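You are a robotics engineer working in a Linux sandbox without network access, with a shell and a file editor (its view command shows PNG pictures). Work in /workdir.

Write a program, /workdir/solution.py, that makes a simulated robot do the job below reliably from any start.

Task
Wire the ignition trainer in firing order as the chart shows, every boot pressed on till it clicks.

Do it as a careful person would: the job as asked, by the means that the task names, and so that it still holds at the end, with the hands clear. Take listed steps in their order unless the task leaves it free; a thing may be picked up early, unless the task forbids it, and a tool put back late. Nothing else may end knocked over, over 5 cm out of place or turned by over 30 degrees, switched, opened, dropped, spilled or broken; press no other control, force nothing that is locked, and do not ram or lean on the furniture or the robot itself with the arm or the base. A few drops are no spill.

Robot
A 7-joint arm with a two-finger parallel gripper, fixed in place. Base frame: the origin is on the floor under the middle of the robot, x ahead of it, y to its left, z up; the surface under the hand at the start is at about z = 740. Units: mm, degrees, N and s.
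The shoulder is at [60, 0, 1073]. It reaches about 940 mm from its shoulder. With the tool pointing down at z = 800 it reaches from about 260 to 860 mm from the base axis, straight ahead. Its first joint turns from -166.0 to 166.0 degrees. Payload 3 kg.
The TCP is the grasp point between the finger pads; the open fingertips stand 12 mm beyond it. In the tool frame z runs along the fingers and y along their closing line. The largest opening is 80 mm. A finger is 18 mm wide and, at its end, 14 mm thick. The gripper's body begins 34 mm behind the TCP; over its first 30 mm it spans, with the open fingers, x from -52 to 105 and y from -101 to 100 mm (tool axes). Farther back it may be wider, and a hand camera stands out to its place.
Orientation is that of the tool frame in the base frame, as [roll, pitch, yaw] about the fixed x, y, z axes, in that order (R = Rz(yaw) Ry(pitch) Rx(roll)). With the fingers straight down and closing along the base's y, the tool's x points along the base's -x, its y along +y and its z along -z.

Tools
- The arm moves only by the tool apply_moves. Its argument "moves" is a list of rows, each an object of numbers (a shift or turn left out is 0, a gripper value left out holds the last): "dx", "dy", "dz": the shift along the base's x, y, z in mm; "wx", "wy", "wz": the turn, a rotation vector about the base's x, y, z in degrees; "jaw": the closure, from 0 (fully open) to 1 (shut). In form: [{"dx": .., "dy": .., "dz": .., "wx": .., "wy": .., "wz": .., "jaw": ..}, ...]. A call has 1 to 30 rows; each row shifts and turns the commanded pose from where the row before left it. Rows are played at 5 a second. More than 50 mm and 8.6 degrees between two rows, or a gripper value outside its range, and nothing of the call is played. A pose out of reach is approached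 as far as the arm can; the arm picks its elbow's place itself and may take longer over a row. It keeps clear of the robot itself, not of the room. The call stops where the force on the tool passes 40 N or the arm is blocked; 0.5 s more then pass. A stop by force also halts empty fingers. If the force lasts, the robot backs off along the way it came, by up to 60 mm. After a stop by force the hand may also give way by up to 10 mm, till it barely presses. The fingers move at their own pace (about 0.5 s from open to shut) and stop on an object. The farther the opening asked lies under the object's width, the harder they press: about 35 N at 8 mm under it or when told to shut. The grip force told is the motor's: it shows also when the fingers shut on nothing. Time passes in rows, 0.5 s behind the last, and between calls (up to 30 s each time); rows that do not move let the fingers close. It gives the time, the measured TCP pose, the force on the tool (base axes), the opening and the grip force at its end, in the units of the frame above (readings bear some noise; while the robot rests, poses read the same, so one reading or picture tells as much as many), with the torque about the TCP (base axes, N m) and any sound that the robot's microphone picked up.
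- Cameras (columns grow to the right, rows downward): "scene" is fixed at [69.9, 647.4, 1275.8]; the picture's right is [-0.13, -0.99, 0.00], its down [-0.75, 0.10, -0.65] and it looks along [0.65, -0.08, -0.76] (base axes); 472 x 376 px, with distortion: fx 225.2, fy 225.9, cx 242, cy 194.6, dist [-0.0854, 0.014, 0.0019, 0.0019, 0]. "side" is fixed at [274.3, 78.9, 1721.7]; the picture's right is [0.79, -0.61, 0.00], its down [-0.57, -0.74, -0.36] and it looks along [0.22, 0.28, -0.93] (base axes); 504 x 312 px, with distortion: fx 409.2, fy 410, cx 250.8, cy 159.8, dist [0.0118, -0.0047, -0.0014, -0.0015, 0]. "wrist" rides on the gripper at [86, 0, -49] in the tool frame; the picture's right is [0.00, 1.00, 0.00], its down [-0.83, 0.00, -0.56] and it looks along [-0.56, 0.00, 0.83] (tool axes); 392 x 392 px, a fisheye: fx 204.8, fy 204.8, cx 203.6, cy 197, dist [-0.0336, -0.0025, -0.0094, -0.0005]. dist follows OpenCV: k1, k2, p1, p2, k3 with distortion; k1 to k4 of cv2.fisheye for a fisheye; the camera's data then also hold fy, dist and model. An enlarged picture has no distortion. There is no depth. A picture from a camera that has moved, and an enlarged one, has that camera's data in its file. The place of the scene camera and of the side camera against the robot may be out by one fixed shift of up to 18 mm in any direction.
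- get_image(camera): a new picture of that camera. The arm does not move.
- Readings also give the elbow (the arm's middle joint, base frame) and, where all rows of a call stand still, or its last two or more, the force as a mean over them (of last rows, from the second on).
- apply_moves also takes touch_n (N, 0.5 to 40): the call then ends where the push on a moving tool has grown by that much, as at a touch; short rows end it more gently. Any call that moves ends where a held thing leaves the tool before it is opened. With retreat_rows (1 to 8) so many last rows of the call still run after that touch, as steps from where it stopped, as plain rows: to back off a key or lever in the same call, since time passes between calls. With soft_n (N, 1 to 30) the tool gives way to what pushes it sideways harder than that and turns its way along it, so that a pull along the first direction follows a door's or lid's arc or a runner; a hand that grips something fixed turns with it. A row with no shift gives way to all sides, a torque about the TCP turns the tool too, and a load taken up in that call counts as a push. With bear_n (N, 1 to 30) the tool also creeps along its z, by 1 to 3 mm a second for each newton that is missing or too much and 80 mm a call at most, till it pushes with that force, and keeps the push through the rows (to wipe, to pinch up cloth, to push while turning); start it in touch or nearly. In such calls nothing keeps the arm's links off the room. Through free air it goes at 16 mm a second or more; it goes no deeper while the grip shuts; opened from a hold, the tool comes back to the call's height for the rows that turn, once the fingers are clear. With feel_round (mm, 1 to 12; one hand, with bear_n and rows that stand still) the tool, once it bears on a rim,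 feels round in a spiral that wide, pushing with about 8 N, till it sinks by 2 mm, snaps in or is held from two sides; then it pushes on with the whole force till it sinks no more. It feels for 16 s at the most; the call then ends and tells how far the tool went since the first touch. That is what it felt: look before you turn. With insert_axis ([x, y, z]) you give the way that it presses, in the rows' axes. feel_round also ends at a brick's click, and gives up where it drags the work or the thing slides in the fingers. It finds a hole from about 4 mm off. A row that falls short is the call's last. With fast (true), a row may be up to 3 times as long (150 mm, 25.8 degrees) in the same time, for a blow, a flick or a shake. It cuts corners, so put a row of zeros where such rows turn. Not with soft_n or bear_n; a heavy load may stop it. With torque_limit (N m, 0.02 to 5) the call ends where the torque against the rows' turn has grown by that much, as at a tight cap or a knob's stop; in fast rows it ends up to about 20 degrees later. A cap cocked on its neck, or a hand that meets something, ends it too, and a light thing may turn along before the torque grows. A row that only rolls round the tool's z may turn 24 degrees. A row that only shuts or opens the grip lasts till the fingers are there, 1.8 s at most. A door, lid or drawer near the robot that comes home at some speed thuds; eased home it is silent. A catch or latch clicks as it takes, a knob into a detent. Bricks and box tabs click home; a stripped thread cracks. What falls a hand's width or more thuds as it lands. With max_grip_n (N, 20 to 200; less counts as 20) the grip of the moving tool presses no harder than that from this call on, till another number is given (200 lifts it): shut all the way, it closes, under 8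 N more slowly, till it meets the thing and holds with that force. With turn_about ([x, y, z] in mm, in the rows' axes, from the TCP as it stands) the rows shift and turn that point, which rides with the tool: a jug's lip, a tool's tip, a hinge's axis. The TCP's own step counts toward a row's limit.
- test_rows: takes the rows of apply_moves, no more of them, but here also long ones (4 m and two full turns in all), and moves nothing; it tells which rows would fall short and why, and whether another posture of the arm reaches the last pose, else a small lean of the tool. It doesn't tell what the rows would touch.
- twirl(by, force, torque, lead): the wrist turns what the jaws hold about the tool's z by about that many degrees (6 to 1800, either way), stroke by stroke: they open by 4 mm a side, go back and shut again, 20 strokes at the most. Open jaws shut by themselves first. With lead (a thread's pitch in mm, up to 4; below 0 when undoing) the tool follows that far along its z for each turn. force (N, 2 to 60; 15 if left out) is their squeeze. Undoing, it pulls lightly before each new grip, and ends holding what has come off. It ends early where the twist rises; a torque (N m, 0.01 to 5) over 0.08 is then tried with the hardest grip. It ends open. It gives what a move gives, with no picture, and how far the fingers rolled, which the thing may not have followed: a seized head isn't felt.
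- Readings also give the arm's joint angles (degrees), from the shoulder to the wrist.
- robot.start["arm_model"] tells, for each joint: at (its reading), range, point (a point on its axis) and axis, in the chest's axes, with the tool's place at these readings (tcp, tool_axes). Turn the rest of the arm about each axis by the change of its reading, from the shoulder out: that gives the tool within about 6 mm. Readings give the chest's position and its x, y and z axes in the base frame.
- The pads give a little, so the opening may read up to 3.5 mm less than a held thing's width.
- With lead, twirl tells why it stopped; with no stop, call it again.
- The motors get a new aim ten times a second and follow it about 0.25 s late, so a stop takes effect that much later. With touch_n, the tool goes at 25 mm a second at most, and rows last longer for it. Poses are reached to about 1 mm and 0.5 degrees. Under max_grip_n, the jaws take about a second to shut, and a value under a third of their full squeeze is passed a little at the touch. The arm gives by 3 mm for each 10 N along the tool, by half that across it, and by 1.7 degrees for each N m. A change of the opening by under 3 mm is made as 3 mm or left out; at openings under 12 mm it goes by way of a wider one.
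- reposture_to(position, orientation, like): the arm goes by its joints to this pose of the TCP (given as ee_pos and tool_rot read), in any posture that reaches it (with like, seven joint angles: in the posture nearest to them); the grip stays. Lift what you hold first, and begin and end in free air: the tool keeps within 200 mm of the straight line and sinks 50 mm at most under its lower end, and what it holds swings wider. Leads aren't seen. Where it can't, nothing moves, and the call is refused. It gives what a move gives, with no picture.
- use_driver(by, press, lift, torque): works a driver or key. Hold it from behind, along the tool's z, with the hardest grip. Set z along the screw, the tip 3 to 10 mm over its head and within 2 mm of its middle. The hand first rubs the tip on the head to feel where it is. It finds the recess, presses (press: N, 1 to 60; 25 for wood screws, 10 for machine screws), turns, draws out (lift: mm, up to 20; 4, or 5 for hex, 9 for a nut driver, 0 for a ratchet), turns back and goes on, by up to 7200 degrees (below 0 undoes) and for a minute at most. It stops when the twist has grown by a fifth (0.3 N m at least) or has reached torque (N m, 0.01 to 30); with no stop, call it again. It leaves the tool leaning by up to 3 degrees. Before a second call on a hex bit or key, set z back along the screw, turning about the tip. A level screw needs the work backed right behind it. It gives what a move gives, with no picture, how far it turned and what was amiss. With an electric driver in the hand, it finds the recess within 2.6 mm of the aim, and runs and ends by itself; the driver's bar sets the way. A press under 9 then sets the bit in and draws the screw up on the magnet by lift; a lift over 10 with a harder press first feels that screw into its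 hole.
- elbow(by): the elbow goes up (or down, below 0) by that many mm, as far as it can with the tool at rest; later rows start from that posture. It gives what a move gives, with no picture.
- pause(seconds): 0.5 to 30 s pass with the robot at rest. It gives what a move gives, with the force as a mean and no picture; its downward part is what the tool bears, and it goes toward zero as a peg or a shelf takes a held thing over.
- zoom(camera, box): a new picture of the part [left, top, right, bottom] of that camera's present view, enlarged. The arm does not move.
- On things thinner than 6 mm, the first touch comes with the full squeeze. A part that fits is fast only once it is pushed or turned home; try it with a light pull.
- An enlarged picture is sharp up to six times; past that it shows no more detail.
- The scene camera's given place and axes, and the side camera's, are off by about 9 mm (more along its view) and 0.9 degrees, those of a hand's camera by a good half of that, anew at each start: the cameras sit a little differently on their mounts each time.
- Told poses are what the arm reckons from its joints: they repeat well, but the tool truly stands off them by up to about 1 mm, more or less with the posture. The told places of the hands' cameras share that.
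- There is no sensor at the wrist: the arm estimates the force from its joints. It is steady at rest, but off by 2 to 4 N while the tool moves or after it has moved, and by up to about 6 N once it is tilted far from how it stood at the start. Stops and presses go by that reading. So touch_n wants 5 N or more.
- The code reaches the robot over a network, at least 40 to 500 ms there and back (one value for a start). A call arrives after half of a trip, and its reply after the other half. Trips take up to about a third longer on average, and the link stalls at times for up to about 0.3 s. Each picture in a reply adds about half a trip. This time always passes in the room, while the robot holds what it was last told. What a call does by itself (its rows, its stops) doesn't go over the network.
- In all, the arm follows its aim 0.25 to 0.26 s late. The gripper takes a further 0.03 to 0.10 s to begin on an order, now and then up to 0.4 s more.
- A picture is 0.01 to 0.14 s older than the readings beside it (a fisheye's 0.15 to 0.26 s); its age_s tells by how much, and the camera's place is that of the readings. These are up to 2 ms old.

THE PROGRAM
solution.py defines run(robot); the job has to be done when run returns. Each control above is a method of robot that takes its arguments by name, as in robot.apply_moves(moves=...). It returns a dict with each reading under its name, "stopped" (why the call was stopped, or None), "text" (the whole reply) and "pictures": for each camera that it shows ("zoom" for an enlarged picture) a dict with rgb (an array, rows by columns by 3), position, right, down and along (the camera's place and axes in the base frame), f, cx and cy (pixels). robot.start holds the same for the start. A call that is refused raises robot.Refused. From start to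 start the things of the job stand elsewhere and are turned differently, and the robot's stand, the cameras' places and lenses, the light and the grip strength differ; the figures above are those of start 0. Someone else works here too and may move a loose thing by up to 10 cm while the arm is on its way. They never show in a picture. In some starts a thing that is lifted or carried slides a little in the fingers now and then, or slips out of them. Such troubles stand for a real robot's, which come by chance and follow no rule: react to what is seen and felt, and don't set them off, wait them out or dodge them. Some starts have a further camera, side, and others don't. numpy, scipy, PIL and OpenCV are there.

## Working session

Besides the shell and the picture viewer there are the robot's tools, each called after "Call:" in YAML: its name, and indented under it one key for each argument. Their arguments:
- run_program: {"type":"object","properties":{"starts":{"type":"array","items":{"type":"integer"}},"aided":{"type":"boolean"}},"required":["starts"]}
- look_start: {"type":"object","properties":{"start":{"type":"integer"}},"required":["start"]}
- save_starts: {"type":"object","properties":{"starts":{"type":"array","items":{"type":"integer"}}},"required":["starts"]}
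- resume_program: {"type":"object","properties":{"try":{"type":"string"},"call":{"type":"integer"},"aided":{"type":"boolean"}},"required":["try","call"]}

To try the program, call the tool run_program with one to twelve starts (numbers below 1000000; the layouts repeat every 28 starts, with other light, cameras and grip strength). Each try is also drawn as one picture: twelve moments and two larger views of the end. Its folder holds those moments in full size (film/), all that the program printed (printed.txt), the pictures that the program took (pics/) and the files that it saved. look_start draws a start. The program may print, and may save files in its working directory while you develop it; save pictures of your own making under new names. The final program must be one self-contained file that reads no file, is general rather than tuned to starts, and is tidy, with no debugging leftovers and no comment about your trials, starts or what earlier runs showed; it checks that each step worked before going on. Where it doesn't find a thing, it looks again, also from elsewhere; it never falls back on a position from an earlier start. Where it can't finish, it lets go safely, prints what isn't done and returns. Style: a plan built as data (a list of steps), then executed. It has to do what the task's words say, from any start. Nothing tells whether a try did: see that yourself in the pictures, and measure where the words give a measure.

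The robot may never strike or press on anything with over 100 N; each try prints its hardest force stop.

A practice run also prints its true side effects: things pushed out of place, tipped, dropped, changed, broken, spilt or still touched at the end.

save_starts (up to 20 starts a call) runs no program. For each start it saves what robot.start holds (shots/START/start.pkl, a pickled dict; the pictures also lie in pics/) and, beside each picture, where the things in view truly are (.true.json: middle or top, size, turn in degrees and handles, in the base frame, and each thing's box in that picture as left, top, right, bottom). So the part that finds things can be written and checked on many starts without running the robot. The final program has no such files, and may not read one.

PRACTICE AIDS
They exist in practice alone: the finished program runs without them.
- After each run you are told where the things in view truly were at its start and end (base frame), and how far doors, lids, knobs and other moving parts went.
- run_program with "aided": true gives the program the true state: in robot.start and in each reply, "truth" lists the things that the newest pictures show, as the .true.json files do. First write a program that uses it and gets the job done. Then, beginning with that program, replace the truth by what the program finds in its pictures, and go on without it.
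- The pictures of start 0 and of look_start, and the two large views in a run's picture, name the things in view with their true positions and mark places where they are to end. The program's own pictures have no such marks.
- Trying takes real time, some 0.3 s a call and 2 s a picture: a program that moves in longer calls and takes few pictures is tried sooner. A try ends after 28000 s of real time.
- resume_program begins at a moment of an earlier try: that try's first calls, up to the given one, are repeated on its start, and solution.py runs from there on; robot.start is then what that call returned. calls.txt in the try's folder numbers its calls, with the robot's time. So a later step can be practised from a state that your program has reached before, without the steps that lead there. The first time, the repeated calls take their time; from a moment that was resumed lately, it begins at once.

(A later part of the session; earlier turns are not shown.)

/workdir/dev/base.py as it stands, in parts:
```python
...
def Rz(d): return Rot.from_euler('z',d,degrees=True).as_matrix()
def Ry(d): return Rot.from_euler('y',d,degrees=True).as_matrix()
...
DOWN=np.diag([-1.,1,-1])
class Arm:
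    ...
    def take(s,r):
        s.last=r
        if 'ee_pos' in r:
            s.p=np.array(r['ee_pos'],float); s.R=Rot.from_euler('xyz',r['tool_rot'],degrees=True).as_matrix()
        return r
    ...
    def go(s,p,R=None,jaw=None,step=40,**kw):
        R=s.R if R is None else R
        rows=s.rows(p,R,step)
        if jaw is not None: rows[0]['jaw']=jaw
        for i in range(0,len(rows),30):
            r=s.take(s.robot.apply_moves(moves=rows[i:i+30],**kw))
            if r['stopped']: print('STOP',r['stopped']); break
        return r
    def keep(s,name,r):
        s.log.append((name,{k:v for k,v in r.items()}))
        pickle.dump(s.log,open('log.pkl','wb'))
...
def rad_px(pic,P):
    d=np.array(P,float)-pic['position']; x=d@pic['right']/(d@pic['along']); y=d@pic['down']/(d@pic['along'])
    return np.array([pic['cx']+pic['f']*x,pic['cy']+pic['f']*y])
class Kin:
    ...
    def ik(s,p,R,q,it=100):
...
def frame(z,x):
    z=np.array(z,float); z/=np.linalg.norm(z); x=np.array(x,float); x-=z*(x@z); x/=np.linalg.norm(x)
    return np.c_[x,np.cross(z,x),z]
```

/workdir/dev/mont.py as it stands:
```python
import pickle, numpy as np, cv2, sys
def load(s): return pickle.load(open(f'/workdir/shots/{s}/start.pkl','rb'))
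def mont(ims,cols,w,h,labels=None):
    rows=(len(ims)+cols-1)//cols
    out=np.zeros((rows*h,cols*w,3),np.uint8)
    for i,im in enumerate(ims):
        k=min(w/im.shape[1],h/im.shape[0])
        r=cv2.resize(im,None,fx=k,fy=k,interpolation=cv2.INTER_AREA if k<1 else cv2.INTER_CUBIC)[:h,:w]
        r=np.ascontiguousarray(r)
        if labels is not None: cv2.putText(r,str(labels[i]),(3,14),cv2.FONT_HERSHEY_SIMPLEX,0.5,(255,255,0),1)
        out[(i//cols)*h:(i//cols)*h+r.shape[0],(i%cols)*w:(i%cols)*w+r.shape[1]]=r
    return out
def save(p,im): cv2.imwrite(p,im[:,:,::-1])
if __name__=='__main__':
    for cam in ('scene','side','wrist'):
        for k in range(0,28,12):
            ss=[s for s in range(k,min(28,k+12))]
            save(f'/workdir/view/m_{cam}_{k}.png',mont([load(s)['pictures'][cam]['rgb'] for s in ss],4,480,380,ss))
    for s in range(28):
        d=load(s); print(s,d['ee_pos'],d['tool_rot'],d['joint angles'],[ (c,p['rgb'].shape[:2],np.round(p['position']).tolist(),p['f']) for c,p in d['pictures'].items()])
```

Call:
run_program:
  starts: [0]

```text
start 0: the program ran to its end; ended at 139 s after 102 calls; force stops 0; side effects: none; picture: runs/006_start0/film.png
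truly, at the start (base frame, mm): plug lead middle [172.0, 555.0, 745.0]; long boot middle [251.0, 469.0, 749.0], turned 66.0 degrees; short boot middle [281.0, 548.0, 751.0], turned -151.0 degrees; plug lead middle [622.0, 78.0, 745.0]; long boot middle [514.0, 123.0, 749.0], turned -157.0 degrees; short boot middle [578.0, 178.0, 751.0], turned 53.0 degrees; plug lead middle [257.0, 671.0, 745.0]; long boot middle [345.0, 593.0, 749.0], turned 72.0 degrees; short boot middle [366.0, 675.0, 751.0], turned -145.0 degrees; plug lead middle [736.0, 163.0, 745.0]; long boot middle [623.0, 195.0, 749.0], turned -150.0 degrees; short boot middle [680.0, 257.0, 751.0], turned 60.0 degrees; coil lead middle [349.0, 378.0, 804.0]; short boot middle [415.0, 250.0, 751.0], turned -144.0 degrees
truly, at the end (base frame, mm): plug lead middle [172.0, 555.0, 745.0]; long boot middle [251.0, 469.0, 749.0], turned 66.0 degrees; short boot middle [281.0, 548.0, 751.0], turned -151.0 degrees; plug lead middle [622.0, 78.0, 745.0]; long boot middle [514.0, 123.0, 749.0], turned -157.0 degrees; short boot middle [578.0, 178.0, 751.0], turned 53.0 degrees; plug lead middle [257.0, 671.0, 745.0]; long boot middle [345.0, 593.0, 749.0], turned 72.0 degrees; short boot middle [366.0, 675.0, 751.0], turned -145.0 degrees; plug lead middle [736.0, 163.0, 745.0]; long boot middle [623.0, 195.0, 749.0], turned -150.0 degrees; short boot middle [680.0, 257.0, 751.0], turned 60.0 degrees; coil lead middle [349.0, 378.0, 804.0]; short boot middle [415.0, 250.0, 751.0], turned -144.0 degrees
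and cy of its own 280.9
plugL9 3.14 times; it has an f, cx and cy of its own 642.3
plugR9 3.14 times; it has an f, cx and cy of its own 643.8
[536.8, 432.8, 984.9] [179.6, -10.1, -70.1] [-92.5, -34.4, 128.4, 97.7, 18.8, 64.7, -78.3] [0.3 0.4 0. ]
wide10 1.37 times; it has an f, cx and cy of its own 280.9
plugL10 3.14 times; it has an f, cx and cy of its own 642.3
plugR10 3.14 times; it has an f, cx and cy of its own 643.8
t: 51.3
ee_pos: [329.3, 420.9, 999.0]
tool_rot: [145.5, -0.3, -131.4]
ft_force: [0.7, -2.3, 3.1]
mean force: [0.62, -2.33, 3.16]
wrist_torque: [0.19, -0.17, -0.12]
grip_width: 80.1
grasp_force: 0.0
joint angles: [-43.0, 33.8, 93.7, 136.0, 1.1, 45.1, 1.8]
elbow: [241.9, -56.8, 1338.0]
chest position: [-0.0, 0.2, 1073.2]
chest axes: [[1.0, 0.0, 0.0], [0.0, 1.0, 0.0], [0.0, 0.0, 1.0]]
hand0 2.84 times; it has an f, cx and cy of its own 638.6
t: 55.6
ee_pos: [331.3, 419.3, 1000.7]
tool_rot: [-179.8, -34.6, 138.9]
ft_force: [-1.1, -1.0, 2.7]
mean force: [-1.12, -0.98, 2.76]
wrist_torque: [0.09, -0.38, -0.16]
grip_width: 80.1
grasp_force: 0.0
joint angles: [-48.2, 11.6, 97.2, 134.3, 30.1, 51.4, 70.2]
elbow: [157.1, 15.1, 1385.1]
chest position: [-0.0, 0.2, 1073.2]
chest axes: [[1.0, 0.0, 0.0], [0.0, 1.0, 0.0], [0.0, 0.0, 1.0]]
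hand1 2.83 times; it has an f, cx and cy of its own 637.5
0 [469.8, -60.1, 733.6] [-180.0, -0.1, 135.3] [-0.4, -0.3, 3.2] [0.0, -0.07, 0.04] [-56.4, 36.0, 35.2, 142.1, -70.6, 21.0, 87.4]
30 [470.3, -60.9, 735.0] [-179.8, -30.0, 134.7] [0.9, -1.1, 3.3] [0.08, -0.2, 0.07] [-69.9, 50.3, 49.3, 130.3, -33.8, 49.5, 52.4]
40 [469.5, -60.0, 735.6] [-180.0, -40.0, 135.2] [0.4, -2.0, 3.7] [0.09, -0.26, -0.01] [-69.9, 55.5, 50.0, 123.8, -28.0, 60.3, 47.7]
45 [469.9, -59.7, 735.1] [-179.7, -45.2, 135.0] [-0.2, -2.8, 3.1] [0.18, -0.32, -0.12] [-68.8, 57.9, 49.3, 120.0, -24.8, 65.6, 45.8]
50 [470.1, -60.0, 735.0] [179.7, -50.2, 135.3] [0.0, -2.6, 4.5] [0.05, -0.41, -0.07] [-68.3, 60.5, 49.0, 116.4, -22.3, 70.6, 44.1]
55 [469.6, -59.6, 735.2] [179.7, -55.0, 135.3] [0.2, -1.8, 2.3] [0.23, -0.28, 0.15] [-67.4, 62.9, 48.4, 112.9, -20.0, 75.5, 43.0]
60 [470.5, -59.7, 735.4] [180.0, -60.4, 134.8] [-0.4, -2.8, 3.8] [0.09, -0.43, -0.05] [-66.1, 65.6, 47.5, 108.5, -17.4, 80.9, 42.1]
65 [470.6, -60.0, 734.6] [179.7, -65.1, 135.4] [-0.2, -2.9, 4.2] [0.19, -0.56, -0.24] [-65.3, 68.7, 47.3, 104.5, -16.1, 86.2, 41.6]
70 [469.9, -59.4, 735.1] [-179.4, -70.0, 134.4] [-1.3, -0.9, 4.2] [-0.14, -0.52, -0.08] [-64.2, 71.2, 46.5, 100.7, -13.9, 91.0, 41.5]
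```

```bash
cd /workdir; head -60 runs/006_start0/printed.txt | grep -v times; cd dev; python3 -c "
from mont import *
L=pickle.load(open('/workdir/runs/006_start0/log.pkl','rb'))
L=[l for l in L if l[0] in ('wide4','cap4','wide5','cap5','wide8','plugL8','plugR8','plugL6','plugL7','wide9','hand0','hand1')]
ims=[list(r['pictures'].values())[0]['rgb'] for n,r in L]
save('/workdir/view/a.png',mont(ims,4,490,490,[n for n,r in L]))
"
```

```text
[508.9, 396.2, 961.6] [-179.9, -34.2, -135.2] [43.5, 37.9, -2.1, 77.3, -0.7, 98.8, -3.2] [ 1.  -0.7  0.7]
[447.8, 335.3, 961.9] [179.9, 0.1, -134.8] [42.7, 2.6, -1.9, 133.0, 0.3, 44.4, -4.6] [ 0.1 -0.5 -0.7]
[462.8, 374.3, 966.8] [-180.0, -10.0, 149.9] [43.6, 9.4, -3.2, 122.3, 12.6, 52.4, 62.5] [ 0.1 -0.4 -0.3]
[487.6, 349.6, 966.7] [-179.9, -10.1, -60.0] [38.2, 9.2, 3.6, 122.9, -13.6, 50.8, -69.4] [ 0.1  0.4 -0.3]
[390.8, 277.5, 945.7] [-179.8, 25.0, -135.0] [38.9, -11.9, 5.2, 163.8, 21.6, 3.3, -22.0] [0.7 0.  0.2]
[377.9, 423.4, 941.1] [-180.0, 25.2, 150.0] [-46.6, -30.3, 104.6, 131.5, 6.2, 40.4, 85.4] [ 0.  -0.1 -0. ]
[547.4, 478.1, 983.1] [-179.3, -29.0, -136.9] [-125.2, -66.5, 143.4, 28.7, 29.6, 118.6, -6.1] [ 0.3 -0.3 -0.5]
[489.6, 419.1, 977.8] [180.0, -0.1, -134.8] [-75.9, -32.5, 113.2, 111.7, 35.0, 59.6, -23.8] [-0.  -0.1 -0.1]
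[435.5, 365.5, 967.2] [179.8, 20.1, -135.4] [-41.0, -15.6, 88.8, 142.3, 39.3, 22.0, -28.9] [0.4 0.2 0.1]
[504.0, 466.3, 985.0] [-179.8, -10.0, 160.2] [-85.2, -43.7, 114.5, 95.1, 48.4, 77.5, 37.5] [ 0.1 -0.3 -0.3]
[536.8, 432.8, 984.9] [179.6, -10.1, -70.1] [-92.5, -34.4, 128.4, 97.7, 18.8, 64.7, -78.3] [0.3 0.4 0. ]
t: 51.3
ee_pos: [329.3, 420.9, 999.0]
tool_rot: [145.5, -0.3, -131.4]
ft_force: [0.7, -2.3, 3.1]
mean force: [0.62, -2.33, 3.16]
wrist_torque: [0.19, -0.17, -0.12]
grip_width: 80.1
grasp_force: 0.0
joint angles: [-43.0, 33.8, 93.7, 136.0, 1.1, 45.1, 1.8]
elbow: [241.9, -56.8, 1338.0]
chest position: [-0.0, 0.2, 1073.2]
chest axes: [[1.0, 0.0, 0.0], [0.0, 1.0, 0.0], [0.0, 0.0, 1.0]]
t: 55.6
ee_pos: [331.3, 419.3, 1000.7]
tool_rot: [-179.8, -34.6, 138.9]
ft_force: [-1.1, -1.0, 2.7]
mean force: [-1.12, -0.98, 2.76]
wrist_torque: [0.09, -0.38, -0.16]
grip_width: 80.1
grasp_force: 0.0
joint angles: [-48.2, 11.6, 97.2, 134.3, 30.1, 51.4, 70.2]
```

View /workdir/view/a.png

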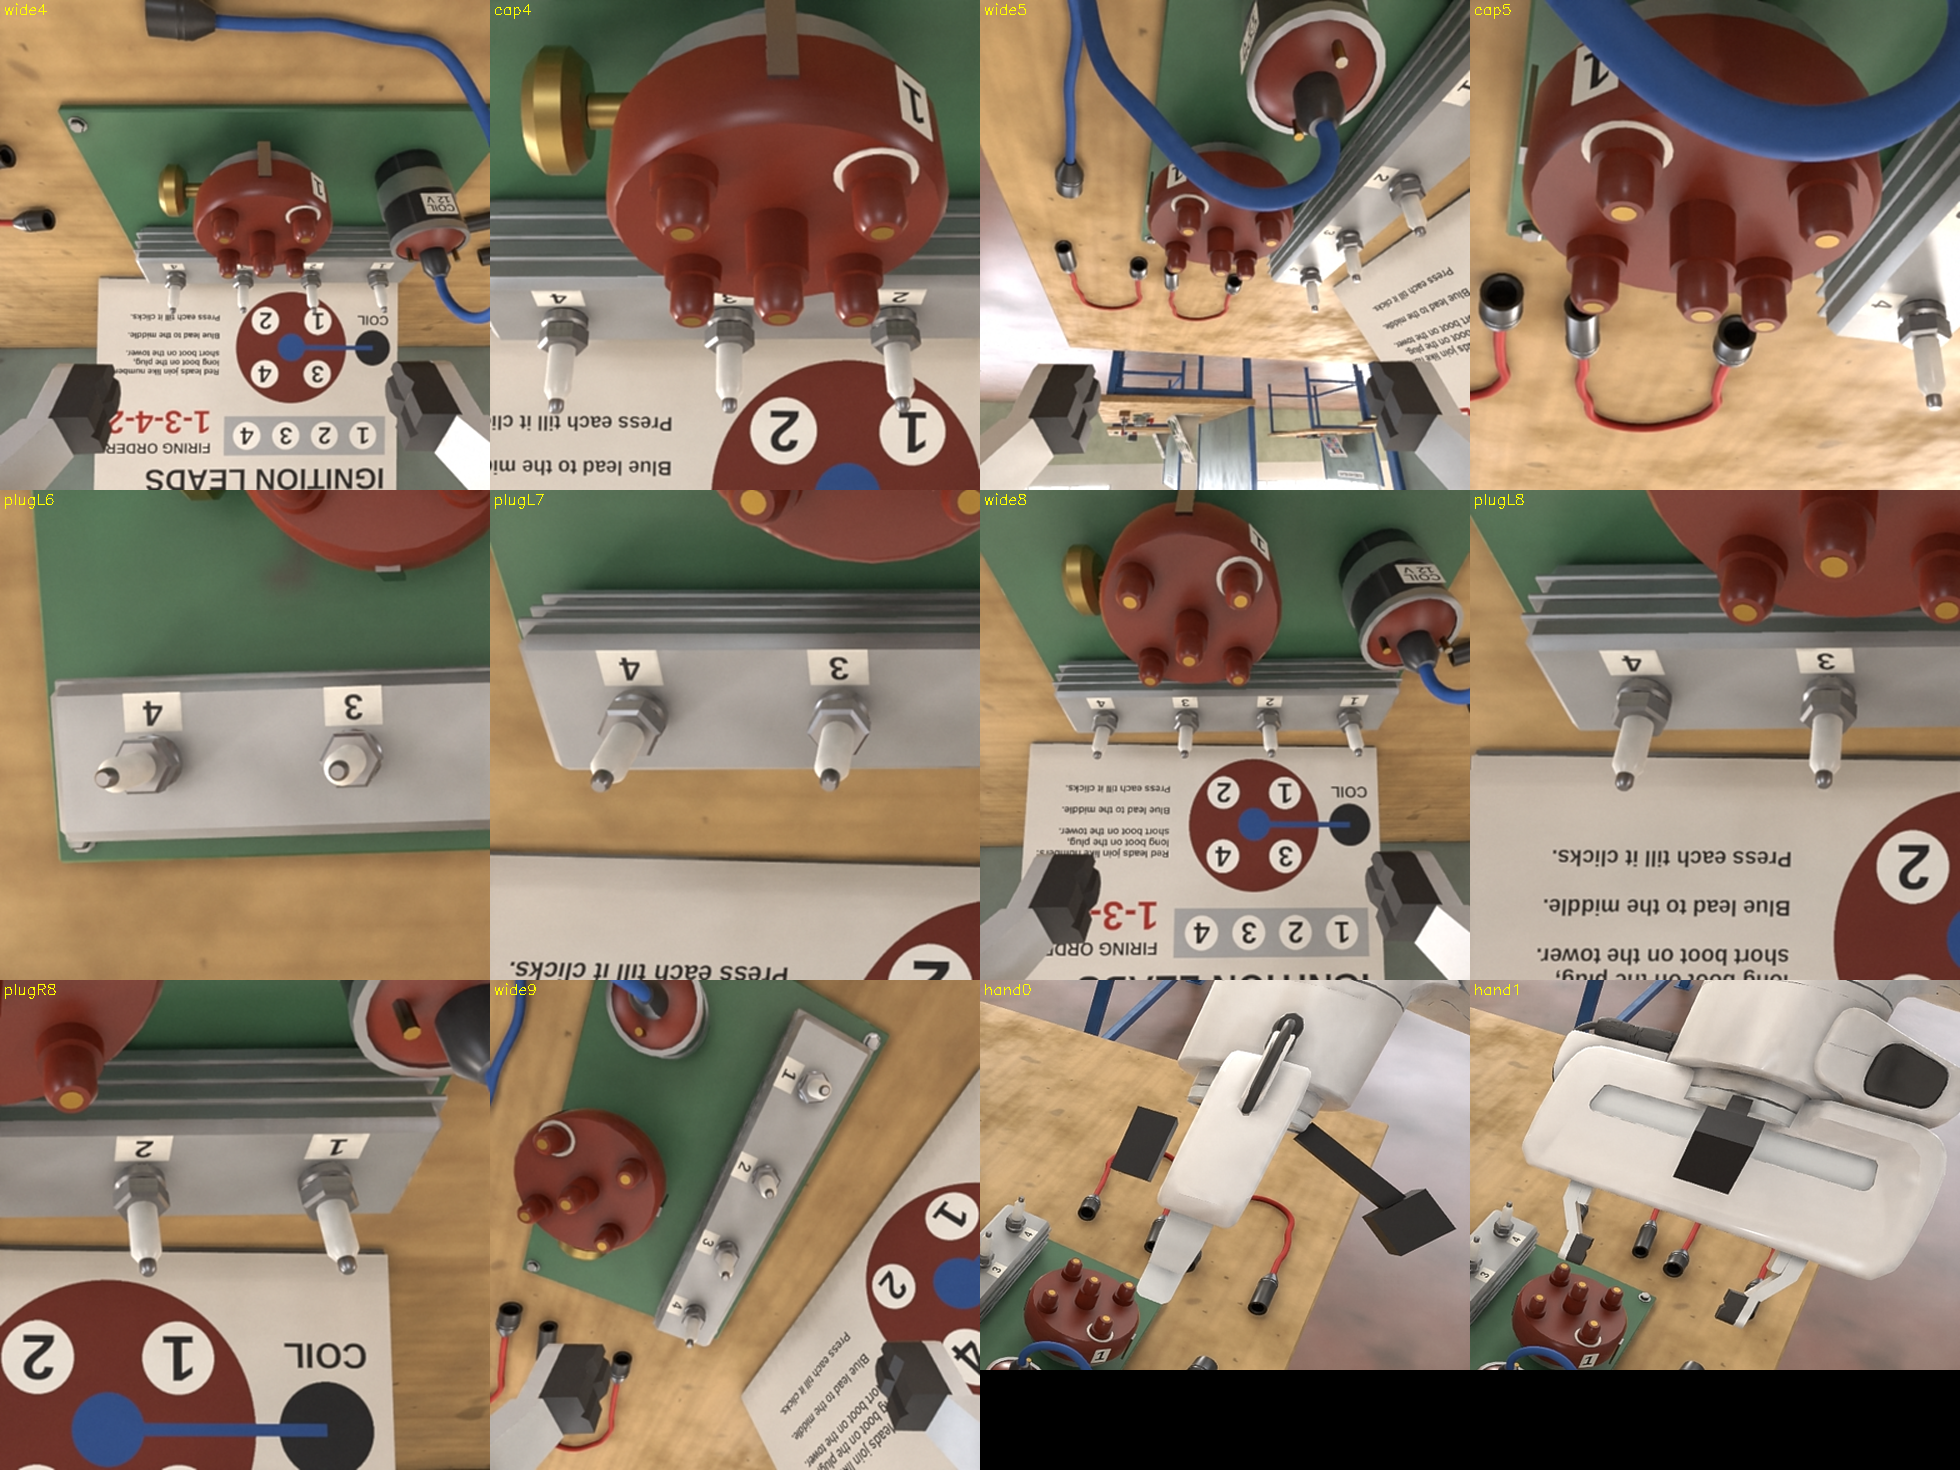

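```bash
cd /workdir/dev; cat > ba0.py <<'E'
from mont import *
from base import *
from scipy.optimize import least_squares
L=dict(pickle.load(open('/workdir/runs/006_start0/log.pkl','rb')))
ims=[]
for n in ('hand0','hand1'):
    r=L[n]; p=r['pictures']['zoom']; P,R,_=r['arm']; k=2
    im=cv2.resize(p['rgb'],None,fx=k,fy=k,interpolation=cv2.INTER_CUBIC)
    ax=0 if n=='hand0' else 1
    for x in range(-120,121,20):
        for z in range(-160,21,20):
            c=(rad_px(p,P+R[:,ax]*x+R[:,2]*z)+.5)*k
            cv2.circle(im,tuple(int(v) for v in c),2,(255,0,0) if x==0 or z==0 else (0,160,255),-1)
    ims.append(im)
save('/workdir/view/a.png',mont(ims,2,944,760))
# brass blobs
for n,r in L.items():
    if n.startswith('cap'):
        p=r['pictures']['zoom']; hsv=cv2.cvtColor(p['rgb'],cv2.COLOR_RGB2HSV)
        m=((hsv[...,0]>12)&(hsv[...,0]<30)&(hsv[...,1]>130)&(hsv[...,2]>110)).astype(np.uint8)
        c,lab,st,ce=cv2.connectedComponentsWithStats(m)
        print(n,[(np.round(ce[i],1).tolist(),st[i,4]) for i in range(1,c) if 100<st[i,4]<700])
E
python3 ba0.py
```

```text
cap0 [([314.6, 90.6], np.int32(311)), ([149.5, 92.0], np.int32(302)), ([49.0, 138.2], np.int32(182)), ([234.9, 172.6], np.int32(337)), ([316.0, 255.6], np.int32(309)), ([151.0, 257.0], np.int32(293))]
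cap1 [([35.2, 77.4], np.int32(242)), ([78.1, 115.2], np.int32(162)), ([323.5, 130.0], np.int32(330)), ([144.3, 130.7], np.int32(322)), ([233.3, 226.8], np.int32(280)), ([151.1, 268.2], np.int32(216)), ([307.2, 267.5], np.int32(208))]
cap2 [([118.0, 87.1], np.int32(336)), ([288.6, 129.9], np.int32(325)), ([182.3, 203.3], np.int32(327)), ([84.2, 240.7], np.int32(278)), ([240.2, 275.8], np.int32(260))]
cap3 [([203.1, 45.3], np.int32(130)), ([189.5, 44.3], np.int32(150)), ([299.7, 150.6], np.int32(324)), ([135.2, 192.2], np.int32(309)), ([239.0, 262.5], np.int32(309)), ([331.8, 292.8], np.int32(257)), ([181.0, 327.5], np.int32(235))]
cap4 [([90.2, 94.1], np.int32(285)), ([153.3, 186.9], np.int32(137)), ([313.4, 186.3], np.int32(143))]
cap5 [([122.6, 169.8], np.int32(145))]
```

View /workdir/view/a.png

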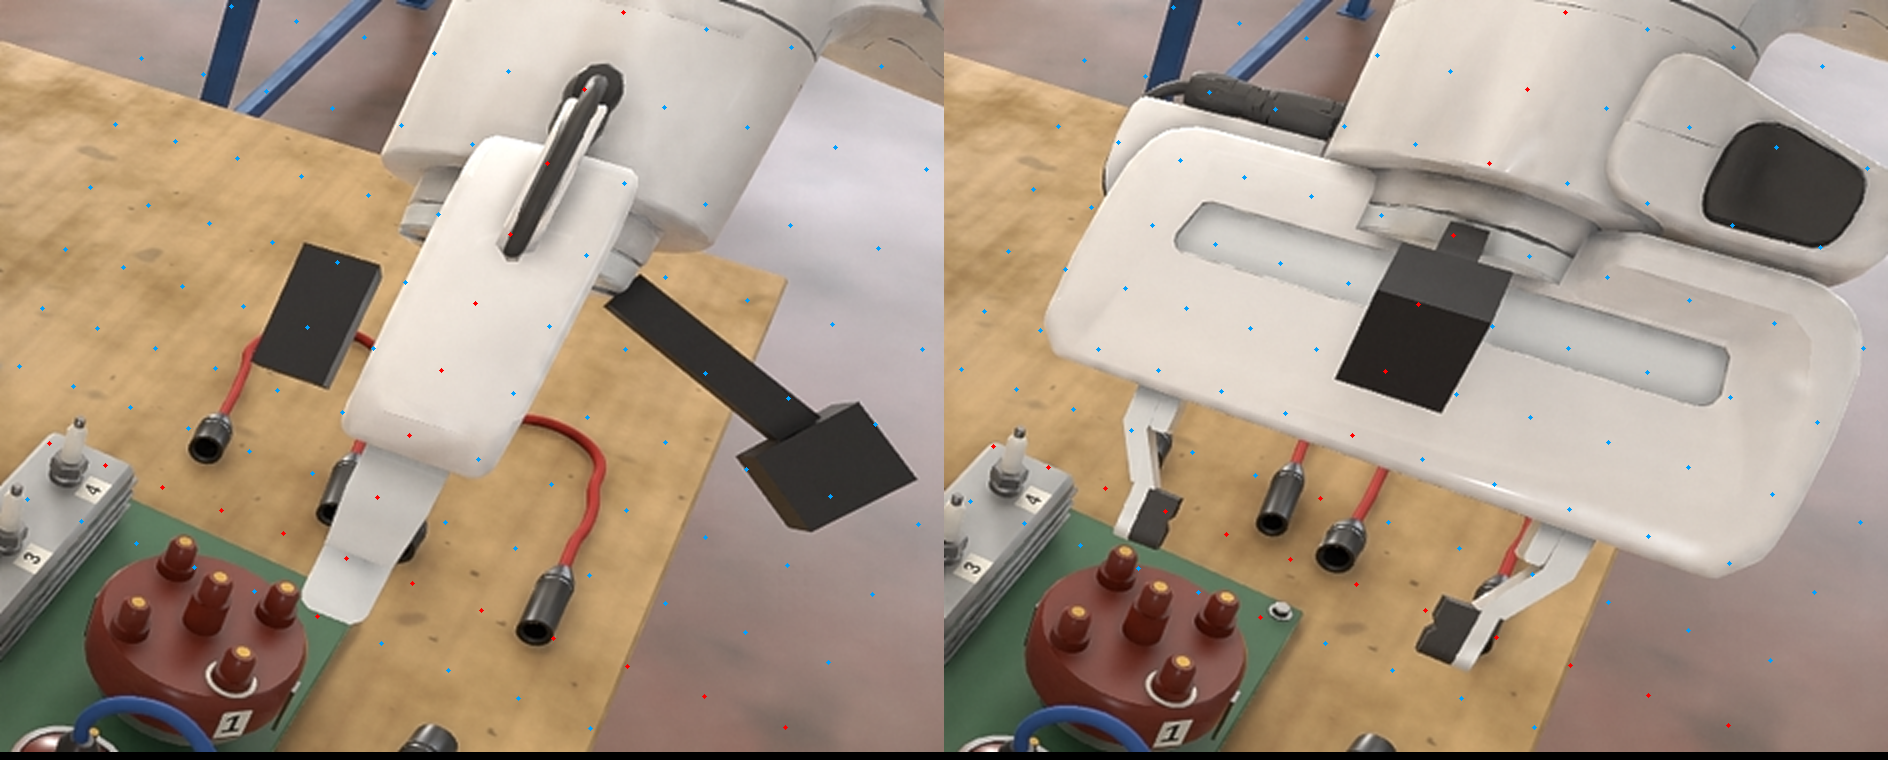

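```bash
cd /workdir/dev; cat > ba1.py <<'E'
from mont import *
from base import *
from scipy.optimize import least_squares
L=dict(pickle.load(open('/workdir/runs/006_start0/log.pkl','rb')))
k=490/392
def M(x,y,i): # montage coordinates -> px
    return ((x-(i%4)*490+.5)/k-.5,(y-(i//4)*490+.5)/k-.5)
obs=[('cap0',dict(t1=(314.6,90.6),t2=(149.5,92),c=(234.9,172.6),t3=(316,255.6),t4=(151,257))),
('cap1',dict(t1=(323.5,130),t2=(144.3,130.7),c=(233.3,226.8),t4=(151.1,268.2),t3=(307.2,267.5))),
('cap2',dict(t1=(118,87.1),t3=(288.6,129.9),c=(182.3,203.3),t2=(84.2,240.7),t4=(240.2,275.8))),
('cap3',dict(t2=(299.7,150.6),t4=(135.2,192.2),c=(239,262.5),t1=(331.8,292.8),t3=(181,327.5))),
('cap4',dict(t2=(153.3,186.9),t1=(313.4,186.3),c=M(778,318,1),p4=M(556,409,1),p3=M(728,409,1),p2=M(903,409,1))),
('plugL6',dict(p4=M(105,777,4),p3=M(338,771,4))),
('plugL7',dict(p4=M(601,783,5),p3=M(829,783,5))),
('plugL8',dict(p4=M(1624,784,7),p3=M(1823,782,7))),
('plugR8',dict(p2=M(148,1269,8),p1=M(348,1267,8))),
]
names=sorted({n for _,o in obs for n in o})
def corr(r,x):
    p=r['pictures']['zoom']; P,R,_=r['arm']
    A=np.c_[p['right'],p['down'],p['along']]
    return p['position']+R@x[:3], Rot.from_rotvec(R@np.radians(x[3:6])).as_matrix()@A, p
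def proj(r,x,X):
    C,A,p=corr(r,x); c=(X-C)@A
    return np.stack([p['cx']+p['f']*c[...,0]/c[...,2],p['cy']+p['f']*c[...,1]/c[...,2]],-1)
def res(x):
    out=[]
    for n,o in obs:
        for m,uv in o.items():
            i=names.index(m); out+=list((proj(L[n],x,x[6+3*i:9+3*i])-uv)*(1 if m[0]!='p' else .3))
    return np.r_[out,x[:3]/10,x[3:6]/1]
x0=np.r_[np.zeros(6),np.tile([480,370,830.],len(names))]
s=least_squares(res,x0); X=s.x
if __name__=='__main__':
  print(np.round(s.x[:6],2),np.round(s.fun,1))
  U=np.array([1,-1,0])/2**.5; V=np.array([1,1,0])/2**.5
  c=s.x[6:9]
  for i,n in enumerate(names):
    P=s.x[6+3*i:9+3*i]; print(n,P.round(1),round((P-c)@U,1),round((P-c)@V,1))
  P=np.array([383,461,854]);print((P-c)@U,(P-c)@V)
  cov=np.linalg.inv(s.jac.T@s.jac); print(np.sqrt(np.diag(cov))[:9])
E
python3 ba1.py
cd /workdir; cat dev/base.py > solution.py; cat >> solution.py <<'E'
def run(robot):
    a=Arm(robot); K=Kin(robot.start)
    def z(name,box,cam='wrist'):
        r=robot.zoom(camera=cam,box=[float(b) for b in box]); r['arm']=(a.p.copy(),a.R.copy(),a.last['joint angles']); a.keep(name,r); print(name,r['text'],r['pictures']['zoom']['f'])
    z('padL',[88,245,154,311])
    a.go(a.p,jaw=0.75); a.take(robot.pause(seconds=1))
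    z('pad2',[153,235,253,335])
    a.go(a.p,jaw=1); a.take(robot.pause(seconds=1))
    z('pad3',[168,250,238,320])
    sc=robot.start['pictures']['scene']
    a.go(a.p,jaw=0.5)
    p=np.array([250,470,1100.]); v=sc['position']-p; v/=np.linalg.norm(v)
    for i,(w,t) in enumerate(((0,0),(0,40),(45,0))):
      R=frame([0,0,-1],-v*[1,1,0]); R=frame(np.cross(v,R[:,1]),-v); R=R if R[2,2]<0 else frame(-R[:,2],-v)
      R=R@Rz(w)@Ry(-t)
      a.go(p,R); r=a.take(robot.pause(seconds=0.6)); print(r['text'])
      c=rad_px(sc,a.p)
      z(f'hand{i}',[c[0]-40,c[1]-32,c[0]+40,c[1]+32],'scene')
E
```

```text
[ 3.46 -2.65 -1.04 -0.23 -0.13 -0.37] [-0.1 -0.  -0.2 -0.  -0.1  0.1 -0.  -0.1 -0.1  0.1  0.2 -0.   0.  -0.
 -0.1 -0.2  0.  -0.2  0.3 -0.  -0.1 -0.2  0.1  0.2 -0.1  0.2 -0.   0.
 -0.   0.1 -0.1  0.1  0.   0.2 -0.1 -0.1 -0.2 -0.3 -0.1 -0.2  0.1 -0.1
 -0.1  0.3  0.6  0.2 -0.1  0.3  0.   0.3 -0.2  0.   0.1  0.2  0.1  0.2
 -0.1 -0.2 -0.1 -0.3  0.  -0.1 -0.  -0.1  0.2 -0.  -0.   0.   0.3 -0.3
 -0.1 -0.2 -0.1 -0.4]
c [464.8 366.4 848.5] 0.0 0.0
p1 [ -205.4 -1228.6  1928.9] 654.0 -1601.7
p2 [506.4 486.8 833.2] -55.7 114.6
p3 [556.8 438.  833.5] 14.4 115.7
p4 [606.1 389.1 833.8] 83.8 116.0
t1 [428.  366.1 836.7] -25.8 -26.3
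t2 [465.2 329.7 836.7] 26.2 -25.7
t3 [464.3 403.2 836.8] -26.3 25.7
t4 [501.4 366.8 836.7] 25.6 26.2
-124.69864481386506 9.033227866874945
[3.17967233 1.2223386  4.57517911 0.38883084 0.32376071 0.34986577
 0.35835632 0.18826865 0.67174908]
```

Call:
run_program:
  starts: [0]

```text
start 0: the program ran to its end; ended at 19 s after 17 calls; force stops 0; side effects: none; picture: runs/007_start0/film.png
truly, at the start (base frame, mm): plug lead middle [172.0, 555.0, 745.0]; long boot middle [251.0, 469.0, 749.0], turned 66.0 degrees; short boot middle [281.0, 548.0, 751.0], turned -151.0 degrees; plug lead middle [622.0, 78.0, 745.0]; long boot middle [514.0, 123.0, 749.0], turned -157.0 degrees; short boot middle [578.0, 178.0, 751.0], turned 53.0 degrees; plug lead middle [257.0, 671.0, 745.0]; long boot middle [345.0, 593.0, 749.0], turned 72.0 degrees; short boot middle [366.0, 675.0, 751.0], turned -145.0 degrees; plug lead middle [736.0, 163.0, 745.0]; long boot middle [623.0, 195.0, 749.0], turned -150.0 degrees; short boot middle [680.0, 257.0, 751.0], turned 60.0 degrees; coil lead middle [349.0, 378.0, 804.0]; short boot middle [415.0, 250.0, 751.0], turned -144.0 degrees
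truly, at the end (base frame, mm): plug lead middle [172.0, 555.0, 745.0]; long boot middle [251.0, 469.0, 749.0], turned 66.0 degrees; short boot middle [281.0, 548.0, 751.0], turned -151.0 degrees; plug lead middle [622.0, 78.0, 745.0]; long boot middle [514.0, 123.0, 749.0], turned -157.0 degrees; short boot middle [578.0, 178.0, 751.0], turned 53.0 degrees; plug lead middle [257.0, 671.0, 745.0]; long boot middle [345.0, 593.0, 749.0], turned 72.0 degrees; short boot middle [366.0, 675.0, 751.0], turned -145.0 degrees; plug lead middle [736.0, 163.0, 745.0]; long boot middle [623.0, 195.0, 749.0], turned -150.0 degrees; short boot middle [680.0, 257.0, 751.0], turned 60.0 degrees; coil lead middle [349.0, 378.0, 804.0]; short boot middle [415.0, 250.0, 751.0], turned -144.0 degrees
padL 3.82 times; it has an f, cx and cy of its own 782.4
pad2 2.92 times; it has an f, cx and cy of its own 597.0
pad3 4.34 times; it has an f, cx and cy of its own 887.9
t: 12.2
ee_pos: [250.3, 469.9, 1100.5]
tool_rot: [-179.8, 34.7, -44.6]
ft_force: [-0.2, -1.4, 2.5]
mean force: [-0.11, -1.45, 2.42]
wrist_torque: [0.22, -0.26, -0.14]
grip_width: 39.9
grasp_force: 0.2
joint angles: [78.0, -12.5, -18.5, 132.3, 36.5, 55.9, -95.7]
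elbow: [87.0, 2.2, 1398.0]
chest position: [-0.0, 0.2, 1073.2]
chest axes: [[1.0, 0.0, 0.0], [0.0, 1.0, 0.0], [0.0, 0.0, 1.0]]
hand0 5.36 times; it has an f, cx and cy of its own 1206.0
t: 15.3
ee_pos: [249.5, 469.0, 1099.2]
tool_rot: [179.6, 74.7, -44.7]
ft_force: [-1.1, -2.1, 1.5]
mean force: [-1.01, -2.12, 1.47]
wrist_torque: [0.14, -0.36, -0.24]
grip_width: 39.9
grasp_force: 0.1
joint angles: [78.4, -5.8, -30.9, 135.6, 77.2, 76.8, -128.8]
elbow: [109.0, 29.1, 1395.0]
chest position: [-0.0, 0.2, 1073.2]
chest axes: [[1.0, 0.0, 0.0], [0.0, 1.0, 0.0], [0.0, 0.0, 1.0]]
hand1 5.35 times; it has an f, cx and cy of its own 1204.7
t: 18.9
ee_pos: [250.7, 470.3, 1100.8]
tool_rot: [153.8, 24.2, -95.4]
ft_force: [-0.3, -1.2, 2.9]
mean force: [-0.3, -1.18, 2.86]
wrist_torque: [0.0, -0.32, -0.11]
grip_width: 39.9
grasp_force: 0.0
joint angles: [72.9, -12.1, -13.8, 132.2, 38.1, 56.4, -51.9]
elbow: [82.0, 6.0, 1399.0]
chest position: [-0.0, 0.2, 1073.2]
chest axes: [[1.0, 0.0, 0.0], [0.0, 1.0, 0.0], [0.0, 0.0, 1.0]]
hand2 5.36 times; it has an f, cx and cy of its own 1206.0
```

```bash
cd /workdir/dev; cat > show.py <<'E'
from mont import *
import sys,re
run=sys.argv[1]; pat=sys.argv[2] if len(sys.argv)>2 else '.'; cols=int(sys.argv[3]) if len(sys.argv)>3 else 4; w=int(sys.argv[4]) if len(sys.argv)>4 else 400
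import glob
d=glob.glob(f'/workdir/runs/{run}*')[0]
L=[l for l in pickle.load(open(d+'/log.pkl','rb')) if re.search(pat,l[0])]
ims=[list(r['pictures'].values())[0]['rgb'] for n,r in L]
save('/workdir/view/a.png',mont(ims,cols,w,w,[n for n,r in L]))
E
python3 show.py 007 . 3 500
```

```text
(no output)
```

View /workdir/view/a.png

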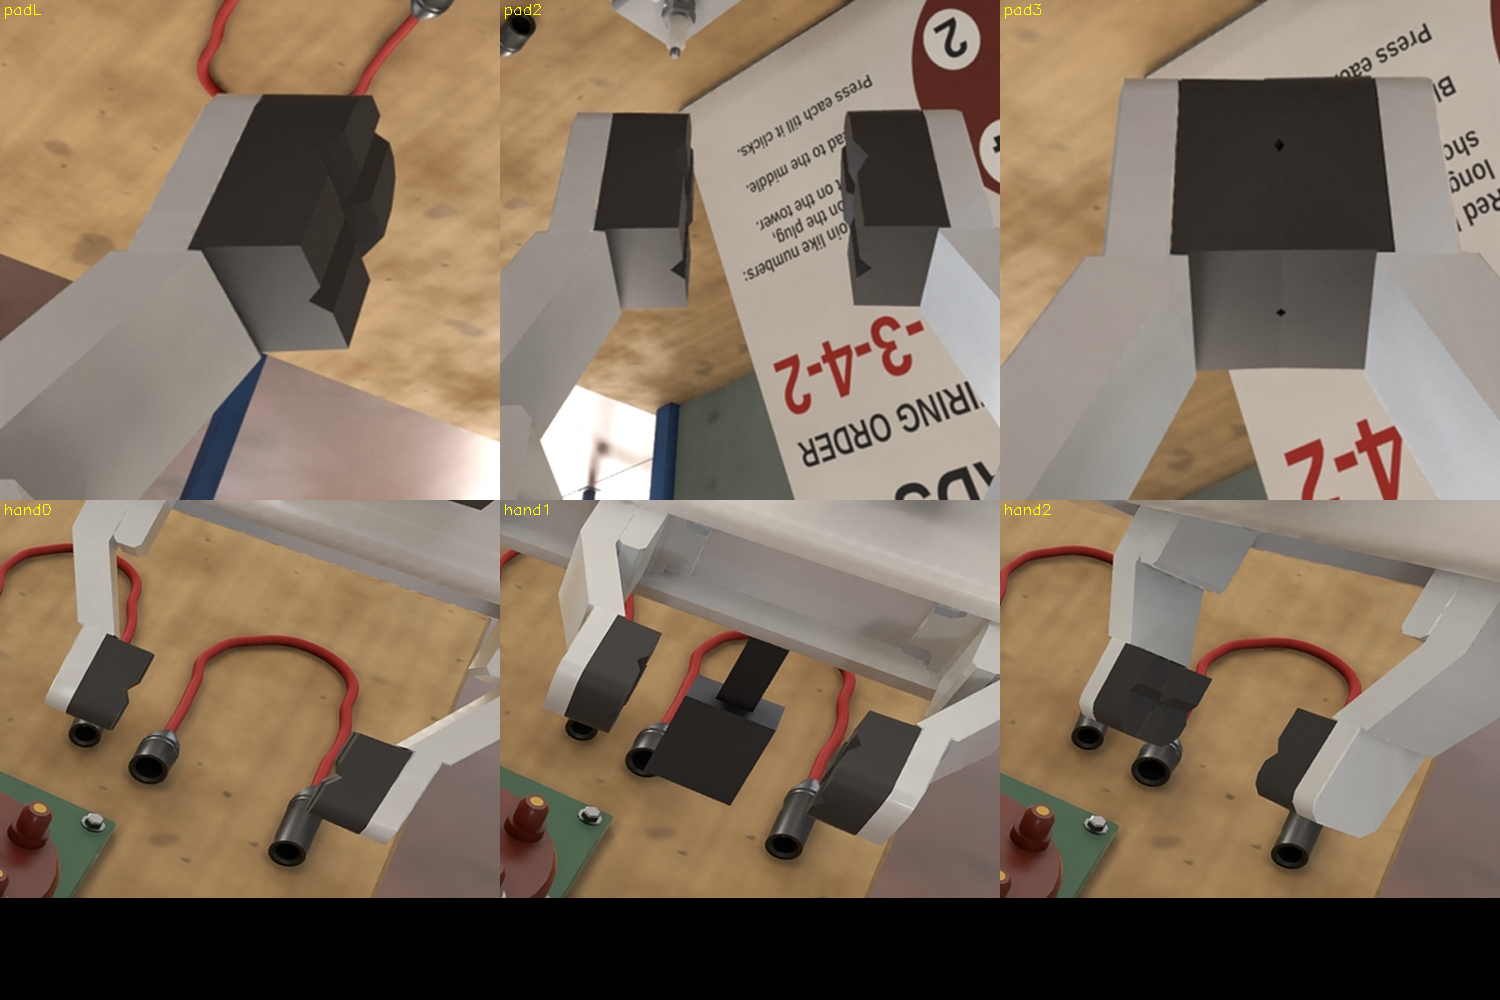

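```bash
cd /workdir/dev; cat > ba2.py <<'E'
from ba1 import *
U=np.array([1,-1,0])/2**.5; V=np.array([1,1,0])/2**.5
c=X[6:9]*[1,1,0]
def B(u,v,z): return c+u*U+v*V+np.array([0,0,z])
def circ(u,v,z,r): return [B(u+r*np.cos(t),v+r*np.sin(t),z) for t in np.linspace(0,2*np.pi,40)]
def rect(u0,u1,v0,v1,z): return [B(u0,v0,z),B(u1,v0,z),B(u1,v1,z),B(u0,v1,z),B(u0,v0,z)]
curves=[rect(-170,130,-65,145,746),rect(-155,115,90,140,782),circ(0,0,810,52),circ(26,-26,816,9),circ(26,-26,832,7),circ(0,0,828,9),circ(-125,10,830,28),circ(-125,10,750,28),circ(15,115,797,9),circ(15,115,824,5),circ(85,115,797,9),circ(70,0,775,20)]
ims=[]
for n in ('wide0','wide4','wide8','cap4','plugL8','wide9'):
    r=L[n]; k=2; im=cv2.resize(r['pictures']['zoom']['rgb'],None,fx=k,fy=k,interpolation=cv2.INTER_CUBIC)
    for cv in curves:
        cv2.polylines(im,[np.int32(((proj(r,X,np.array(cv))+.5)*k-.5)*16)],False,(0,255,255),1,cv2.LINE_AA,4)
    ims.append(im)
save('/workdir/view/a.png',mont(ims,3,660,660))
E
python3 ba2.py
cat > ik0.py <<'E'
from mont import *
from base import *
U=np.array([1,-1,0])/2**.5; V=np.array([1,1,0])/2**.5
K=Kin(load(0))
for coil in ([383,461],[312,390],[489,355],[206,496]):
  c=np.r_[coil,0]+125*U-10*V
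  print(coil)
  for name,(u,v,z),azs in [('T1',(-26,-26,831),(180,225,270)),('T3',(-26,26,831),(135,150,180)),('C',(0,0,843),(270,360)),('T4',(26,26,831),(360,380)),('T2',(26,-26,831),(270,315,360)),('P1',(-125,115,835),(160,180,200)),('P2',(-55,115,835),(160,180)),('P3',(15,115,835),(360,380)),('P4',(85,115,835),(340,360,380))]:
    for b in azs:
        az=b-45-180; p=c+u*U+v*V+[0,0,z]
        q=np.array([45,10,0,120,0,50,0.])
        for f in np.linspace(0,1,5):
            q,e=K.ik(p+[0,0,100*(1-f)],Rz(45+(az-45)*f)@Ry(-45*f)@DOWN,q,40)
        print('  ',name,b,q.round(),round(e,1))
E
python3 ik0.py
```

```text
[383, 461]
   T1 180 [111.  43. -55. 128. -14.  39. 118.] 1.7
   T1 225 [  29.   20.   20.  137. -105.   39.  118.] 132.3
   T1 270 [ 44.  30.   1. 151.   0. -32.  -1.] 93.2
   T3 135 [102.  74. -66.  89.  30.  87. 118.] 7.3
   T3 150 [102.  61. -56.  99.  13.  71. 118.] 2.9
   T3 180 [100.  45. -47. 117. -18.  44. 118.] 2.5
   C 270 [ 35.  30.   5. 147.  -2. -32.  -4.] 60.6
   C 360 [  28.   28.    3.  118.   50.   60. -141.] 0.0
   T4 360 [  25.   34.    4.  111.   48.   61. -140.] 0.0
   T4 380 [  25.   39.    5.  100.   34.   74. -145.] 0.0
   T2 270 [ 25.  31.  11. 150.  -4. -32.  -8.] 85.8
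   T2 315 [  32.   20.    1.  135.   95.   36. -144.] 0.0
   T2 360 [  24.   28.    3.  121.   49.   59. -145.] 0.0
   P1 160 [ 93.  69. -49.  69.   8.  82. 118.] 10.3
   P1 180 [ 90.  54. -35.  87. -16.  62. 118.] 4.7
   P1 200 [ 86.  45. -27. 100. -38.  46. 118.] 4.2
   P2 160 [ 88.  63. -45.  77.   1.  74. 118.] 6.6
   P2 180 [ 84.  50. -33.  93. -22.  56. 118.] 3.9
   P3 360 [  27.   45.    5.   90.   44.   66. -131.] 0.0
   P3 380 [  28.   53.    5.   75.   33.   82. -137.] 0.0
   P4 340 [  22.   42.    6.   97.   54.   55. -127.] 0.0
   P4 360 [  21.   49.    5.   84.   41.   71. -132.] 0.0
   P4 380 [  23.   58.    5.   66.   30.   88. -138.] 0.0
[312, 390]
   T1 180 [ 86.  17. -27. 143. -51.  48. 118.] 158.8
   T1 225 [  26.   10.   25.  153. -110.   39.  118.] 185.3
   T1 270 [ 44.  25.   1. 170.   0. -32.  -1.] 181.2
   T3 135 [117.  66. -68. 115.  29.  77. 118.] 2.2
   T3 150 [118.  55. -62. 122.  15.  62. 118.] 0.8
   T3 180 [119.  40. -59. 137. -16.  36. 118.] 21.7
   C 270 [  74.   11.  -30.  148.  163.   23. -166.] 30.6
   C 360 [  27.   17.    1.  137.   53.   57. -149.] 0.0
   T4 360 [  24.   23.    2.  130.   51.   58. -149.] 0.0
   T4 380 [  24.   27.    3.  122.   35.   67. -153.] 0.0
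   T2 270 [  55.    9.  -16.  152.  163.   26. -170.] 15.3
   T2 315 [  31.   10.   -1.  151.  100.   39. -153.] 0.0
   T2 360 [  23.   17.    1.  139.   52.   57. -153.] 0.0
   P1 160 [113.  60. -57. 100.  13.  71. 118.] 3.0
   P1 180 [112.  48. -49. 112.  -8.  52. 118.] 2.2
   P1 200 [111.  41. -47. 122. -29.  36. 118.] 8.3
   P2 160 [107.  55. -54. 106.   5.  63. 118.] 2.0
   P2 180 [106.  45. -49. 118. -15.  45. 118.] 2.4
   P3 360 [  26.   32.    4.  114.   49.   60. -140.] 0.0
   P3 380 [  26.   37.    5.  103.   35.   72. -145.] 0.0
   P4 340 [  20.   30.    4.  118.   59.   53. -138.] 0.0
   P4 360 [  19.   35.    4.  108.   43.   65. -141.] 0.0
   P4 380 [  19.   40.    5.   97.   30.   77. -147.] 0.0
[489, 355]
   T1 180 [ 90.  39. -53. 130. -33.  27. 118.] 15.6
   T1 225 [ 65.  36. -20. 141.  43. -32.   7.] 6.9
   T1 270 [-11.  37.  33. 146.  -8. -32. -27.] 36.4
   T3 135 [ 84.  63. -56.  93.  13.  73. 118.] 3.6
   T3 150 [ 83.  53. -48. 103.  -3.  59. 118.] 2.1
   T3 180 [ 82.  42. -45. 119. -33.  33. 118.] 2.1
   C 270 [-18.  39.  40. 141.  -3. -31. -34.] 0.0
   C 360 [  12.   36.    4.  104.   39.   70. -142.] 0.0
   T4 360 [  11.   43.    5.   95.   37.   73. -141.] 0.0
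   T4 380 [  12.   49.    5.   82.   24.   86. -148.] 0.0
   T2 270 [  32.   23.   -7.  129.  134.   22. -148.] 0.0
   T2 315 [  12.   26.    3.  126.   75.   44. -139.] 0.0
   T2 360 [   9.   36.    4.  106.   37.   70. -145.] 0.0
   P1 160 [ 80.  58. -40.  83.  -8.  68. 118.] 4.8
   P1 180 [ 76.  47. -31.  97. -29.  51. 118.] 3.1
   P1 200 [ 73.  41. -29. 107. -49.  34. 118.] 2.0
   P2 160 [ 71.  55. -35.  85. -15.  64. 118.] 4.0
   P2 180 [ 66.  46. -27.  98. -36.  47. 118.] 2.0
   P3 360 [  16.   55.    4.   72.   36.   79. -132.] 0.0
   P3 380 [  17.   68.    4.   46.   26.   99. -139.] 0.0
   P4 340 [  10.   53.    5.   77.   44.   69. -125.] 0.0
   P4 360 [  11.   65.    4.   54.   33.   88. -131.] 0.0
   P4 380 [   7.   77.   22.   33.    8.  104. -136.] 20.8
[206, 496]
   T1 180 [142.  47. -62. 133.   6.  51. 118.] 6.2
   T1 225 [ 77.  14.  -3. 145. -83.  43. 118.] 165.5
   T1 270 [ -23.   55.   75.  156. -142.   59.  115.] 0.0
   T3 135 [129.  84. -78. 101.  48. 101. 118.] 11.6
   T3 150 [131.  70. -69. 108.  32.  82. 118.] 3.7
   T3 180 [132.  49. -58. 124.   3.  52. 118.] 0.8
   C 270 [ -27.   52.   75.  153. -141.   53.  112.] 0.0
   C 360 [  48.   15.    2.  141.   70.   48. -146.] 0.0
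   T4 360 [  43.   20.    2.  135.   67.   49. -146.] 0.0
   T4 380 [  41.   24.    3.  128.   49.   59. -148.] 0.0
   T2 270 [ -39.   67.   73.  159. -149.   60.  100.] 0.0
   T2 315 [  57.    9.   -2.  151.  128.   31. -158.] 0.0
   T2 360 [  45.   14.    1.  144.   70.   48. -151.] 0.0
   P1 160 [119.  76. -66.  76.  30.  92. 118.] 12.5
   P1 180 [119.  59. -50.  92.   5.  69. 118.] 4.6
   P1 200 [116.  47. -42. 105. -17.  51. 118.] 5.0
   P2 160 [117.  68. -61.  89.  21.  81. 118.] 5.9
   P2 180 [116.  53. -50. 103.  -1.  61. 118.] 3.0
   P3 360 [  41.   29.    5.  119.   61.   51. -137.] 0.0
   P3 380 [  40.   34.    5.  110.   44.   64. -141.] 0.0
   P4 340 [  37.   26.    4.  125.   74.   43. -138.] 0.0
   P4 360 [  34.   30.    4.  118.   55.   55. -139.] 0.0
   P4 380 [  34.   35.    4.  108.   40.   67. -143.] 0.0
```

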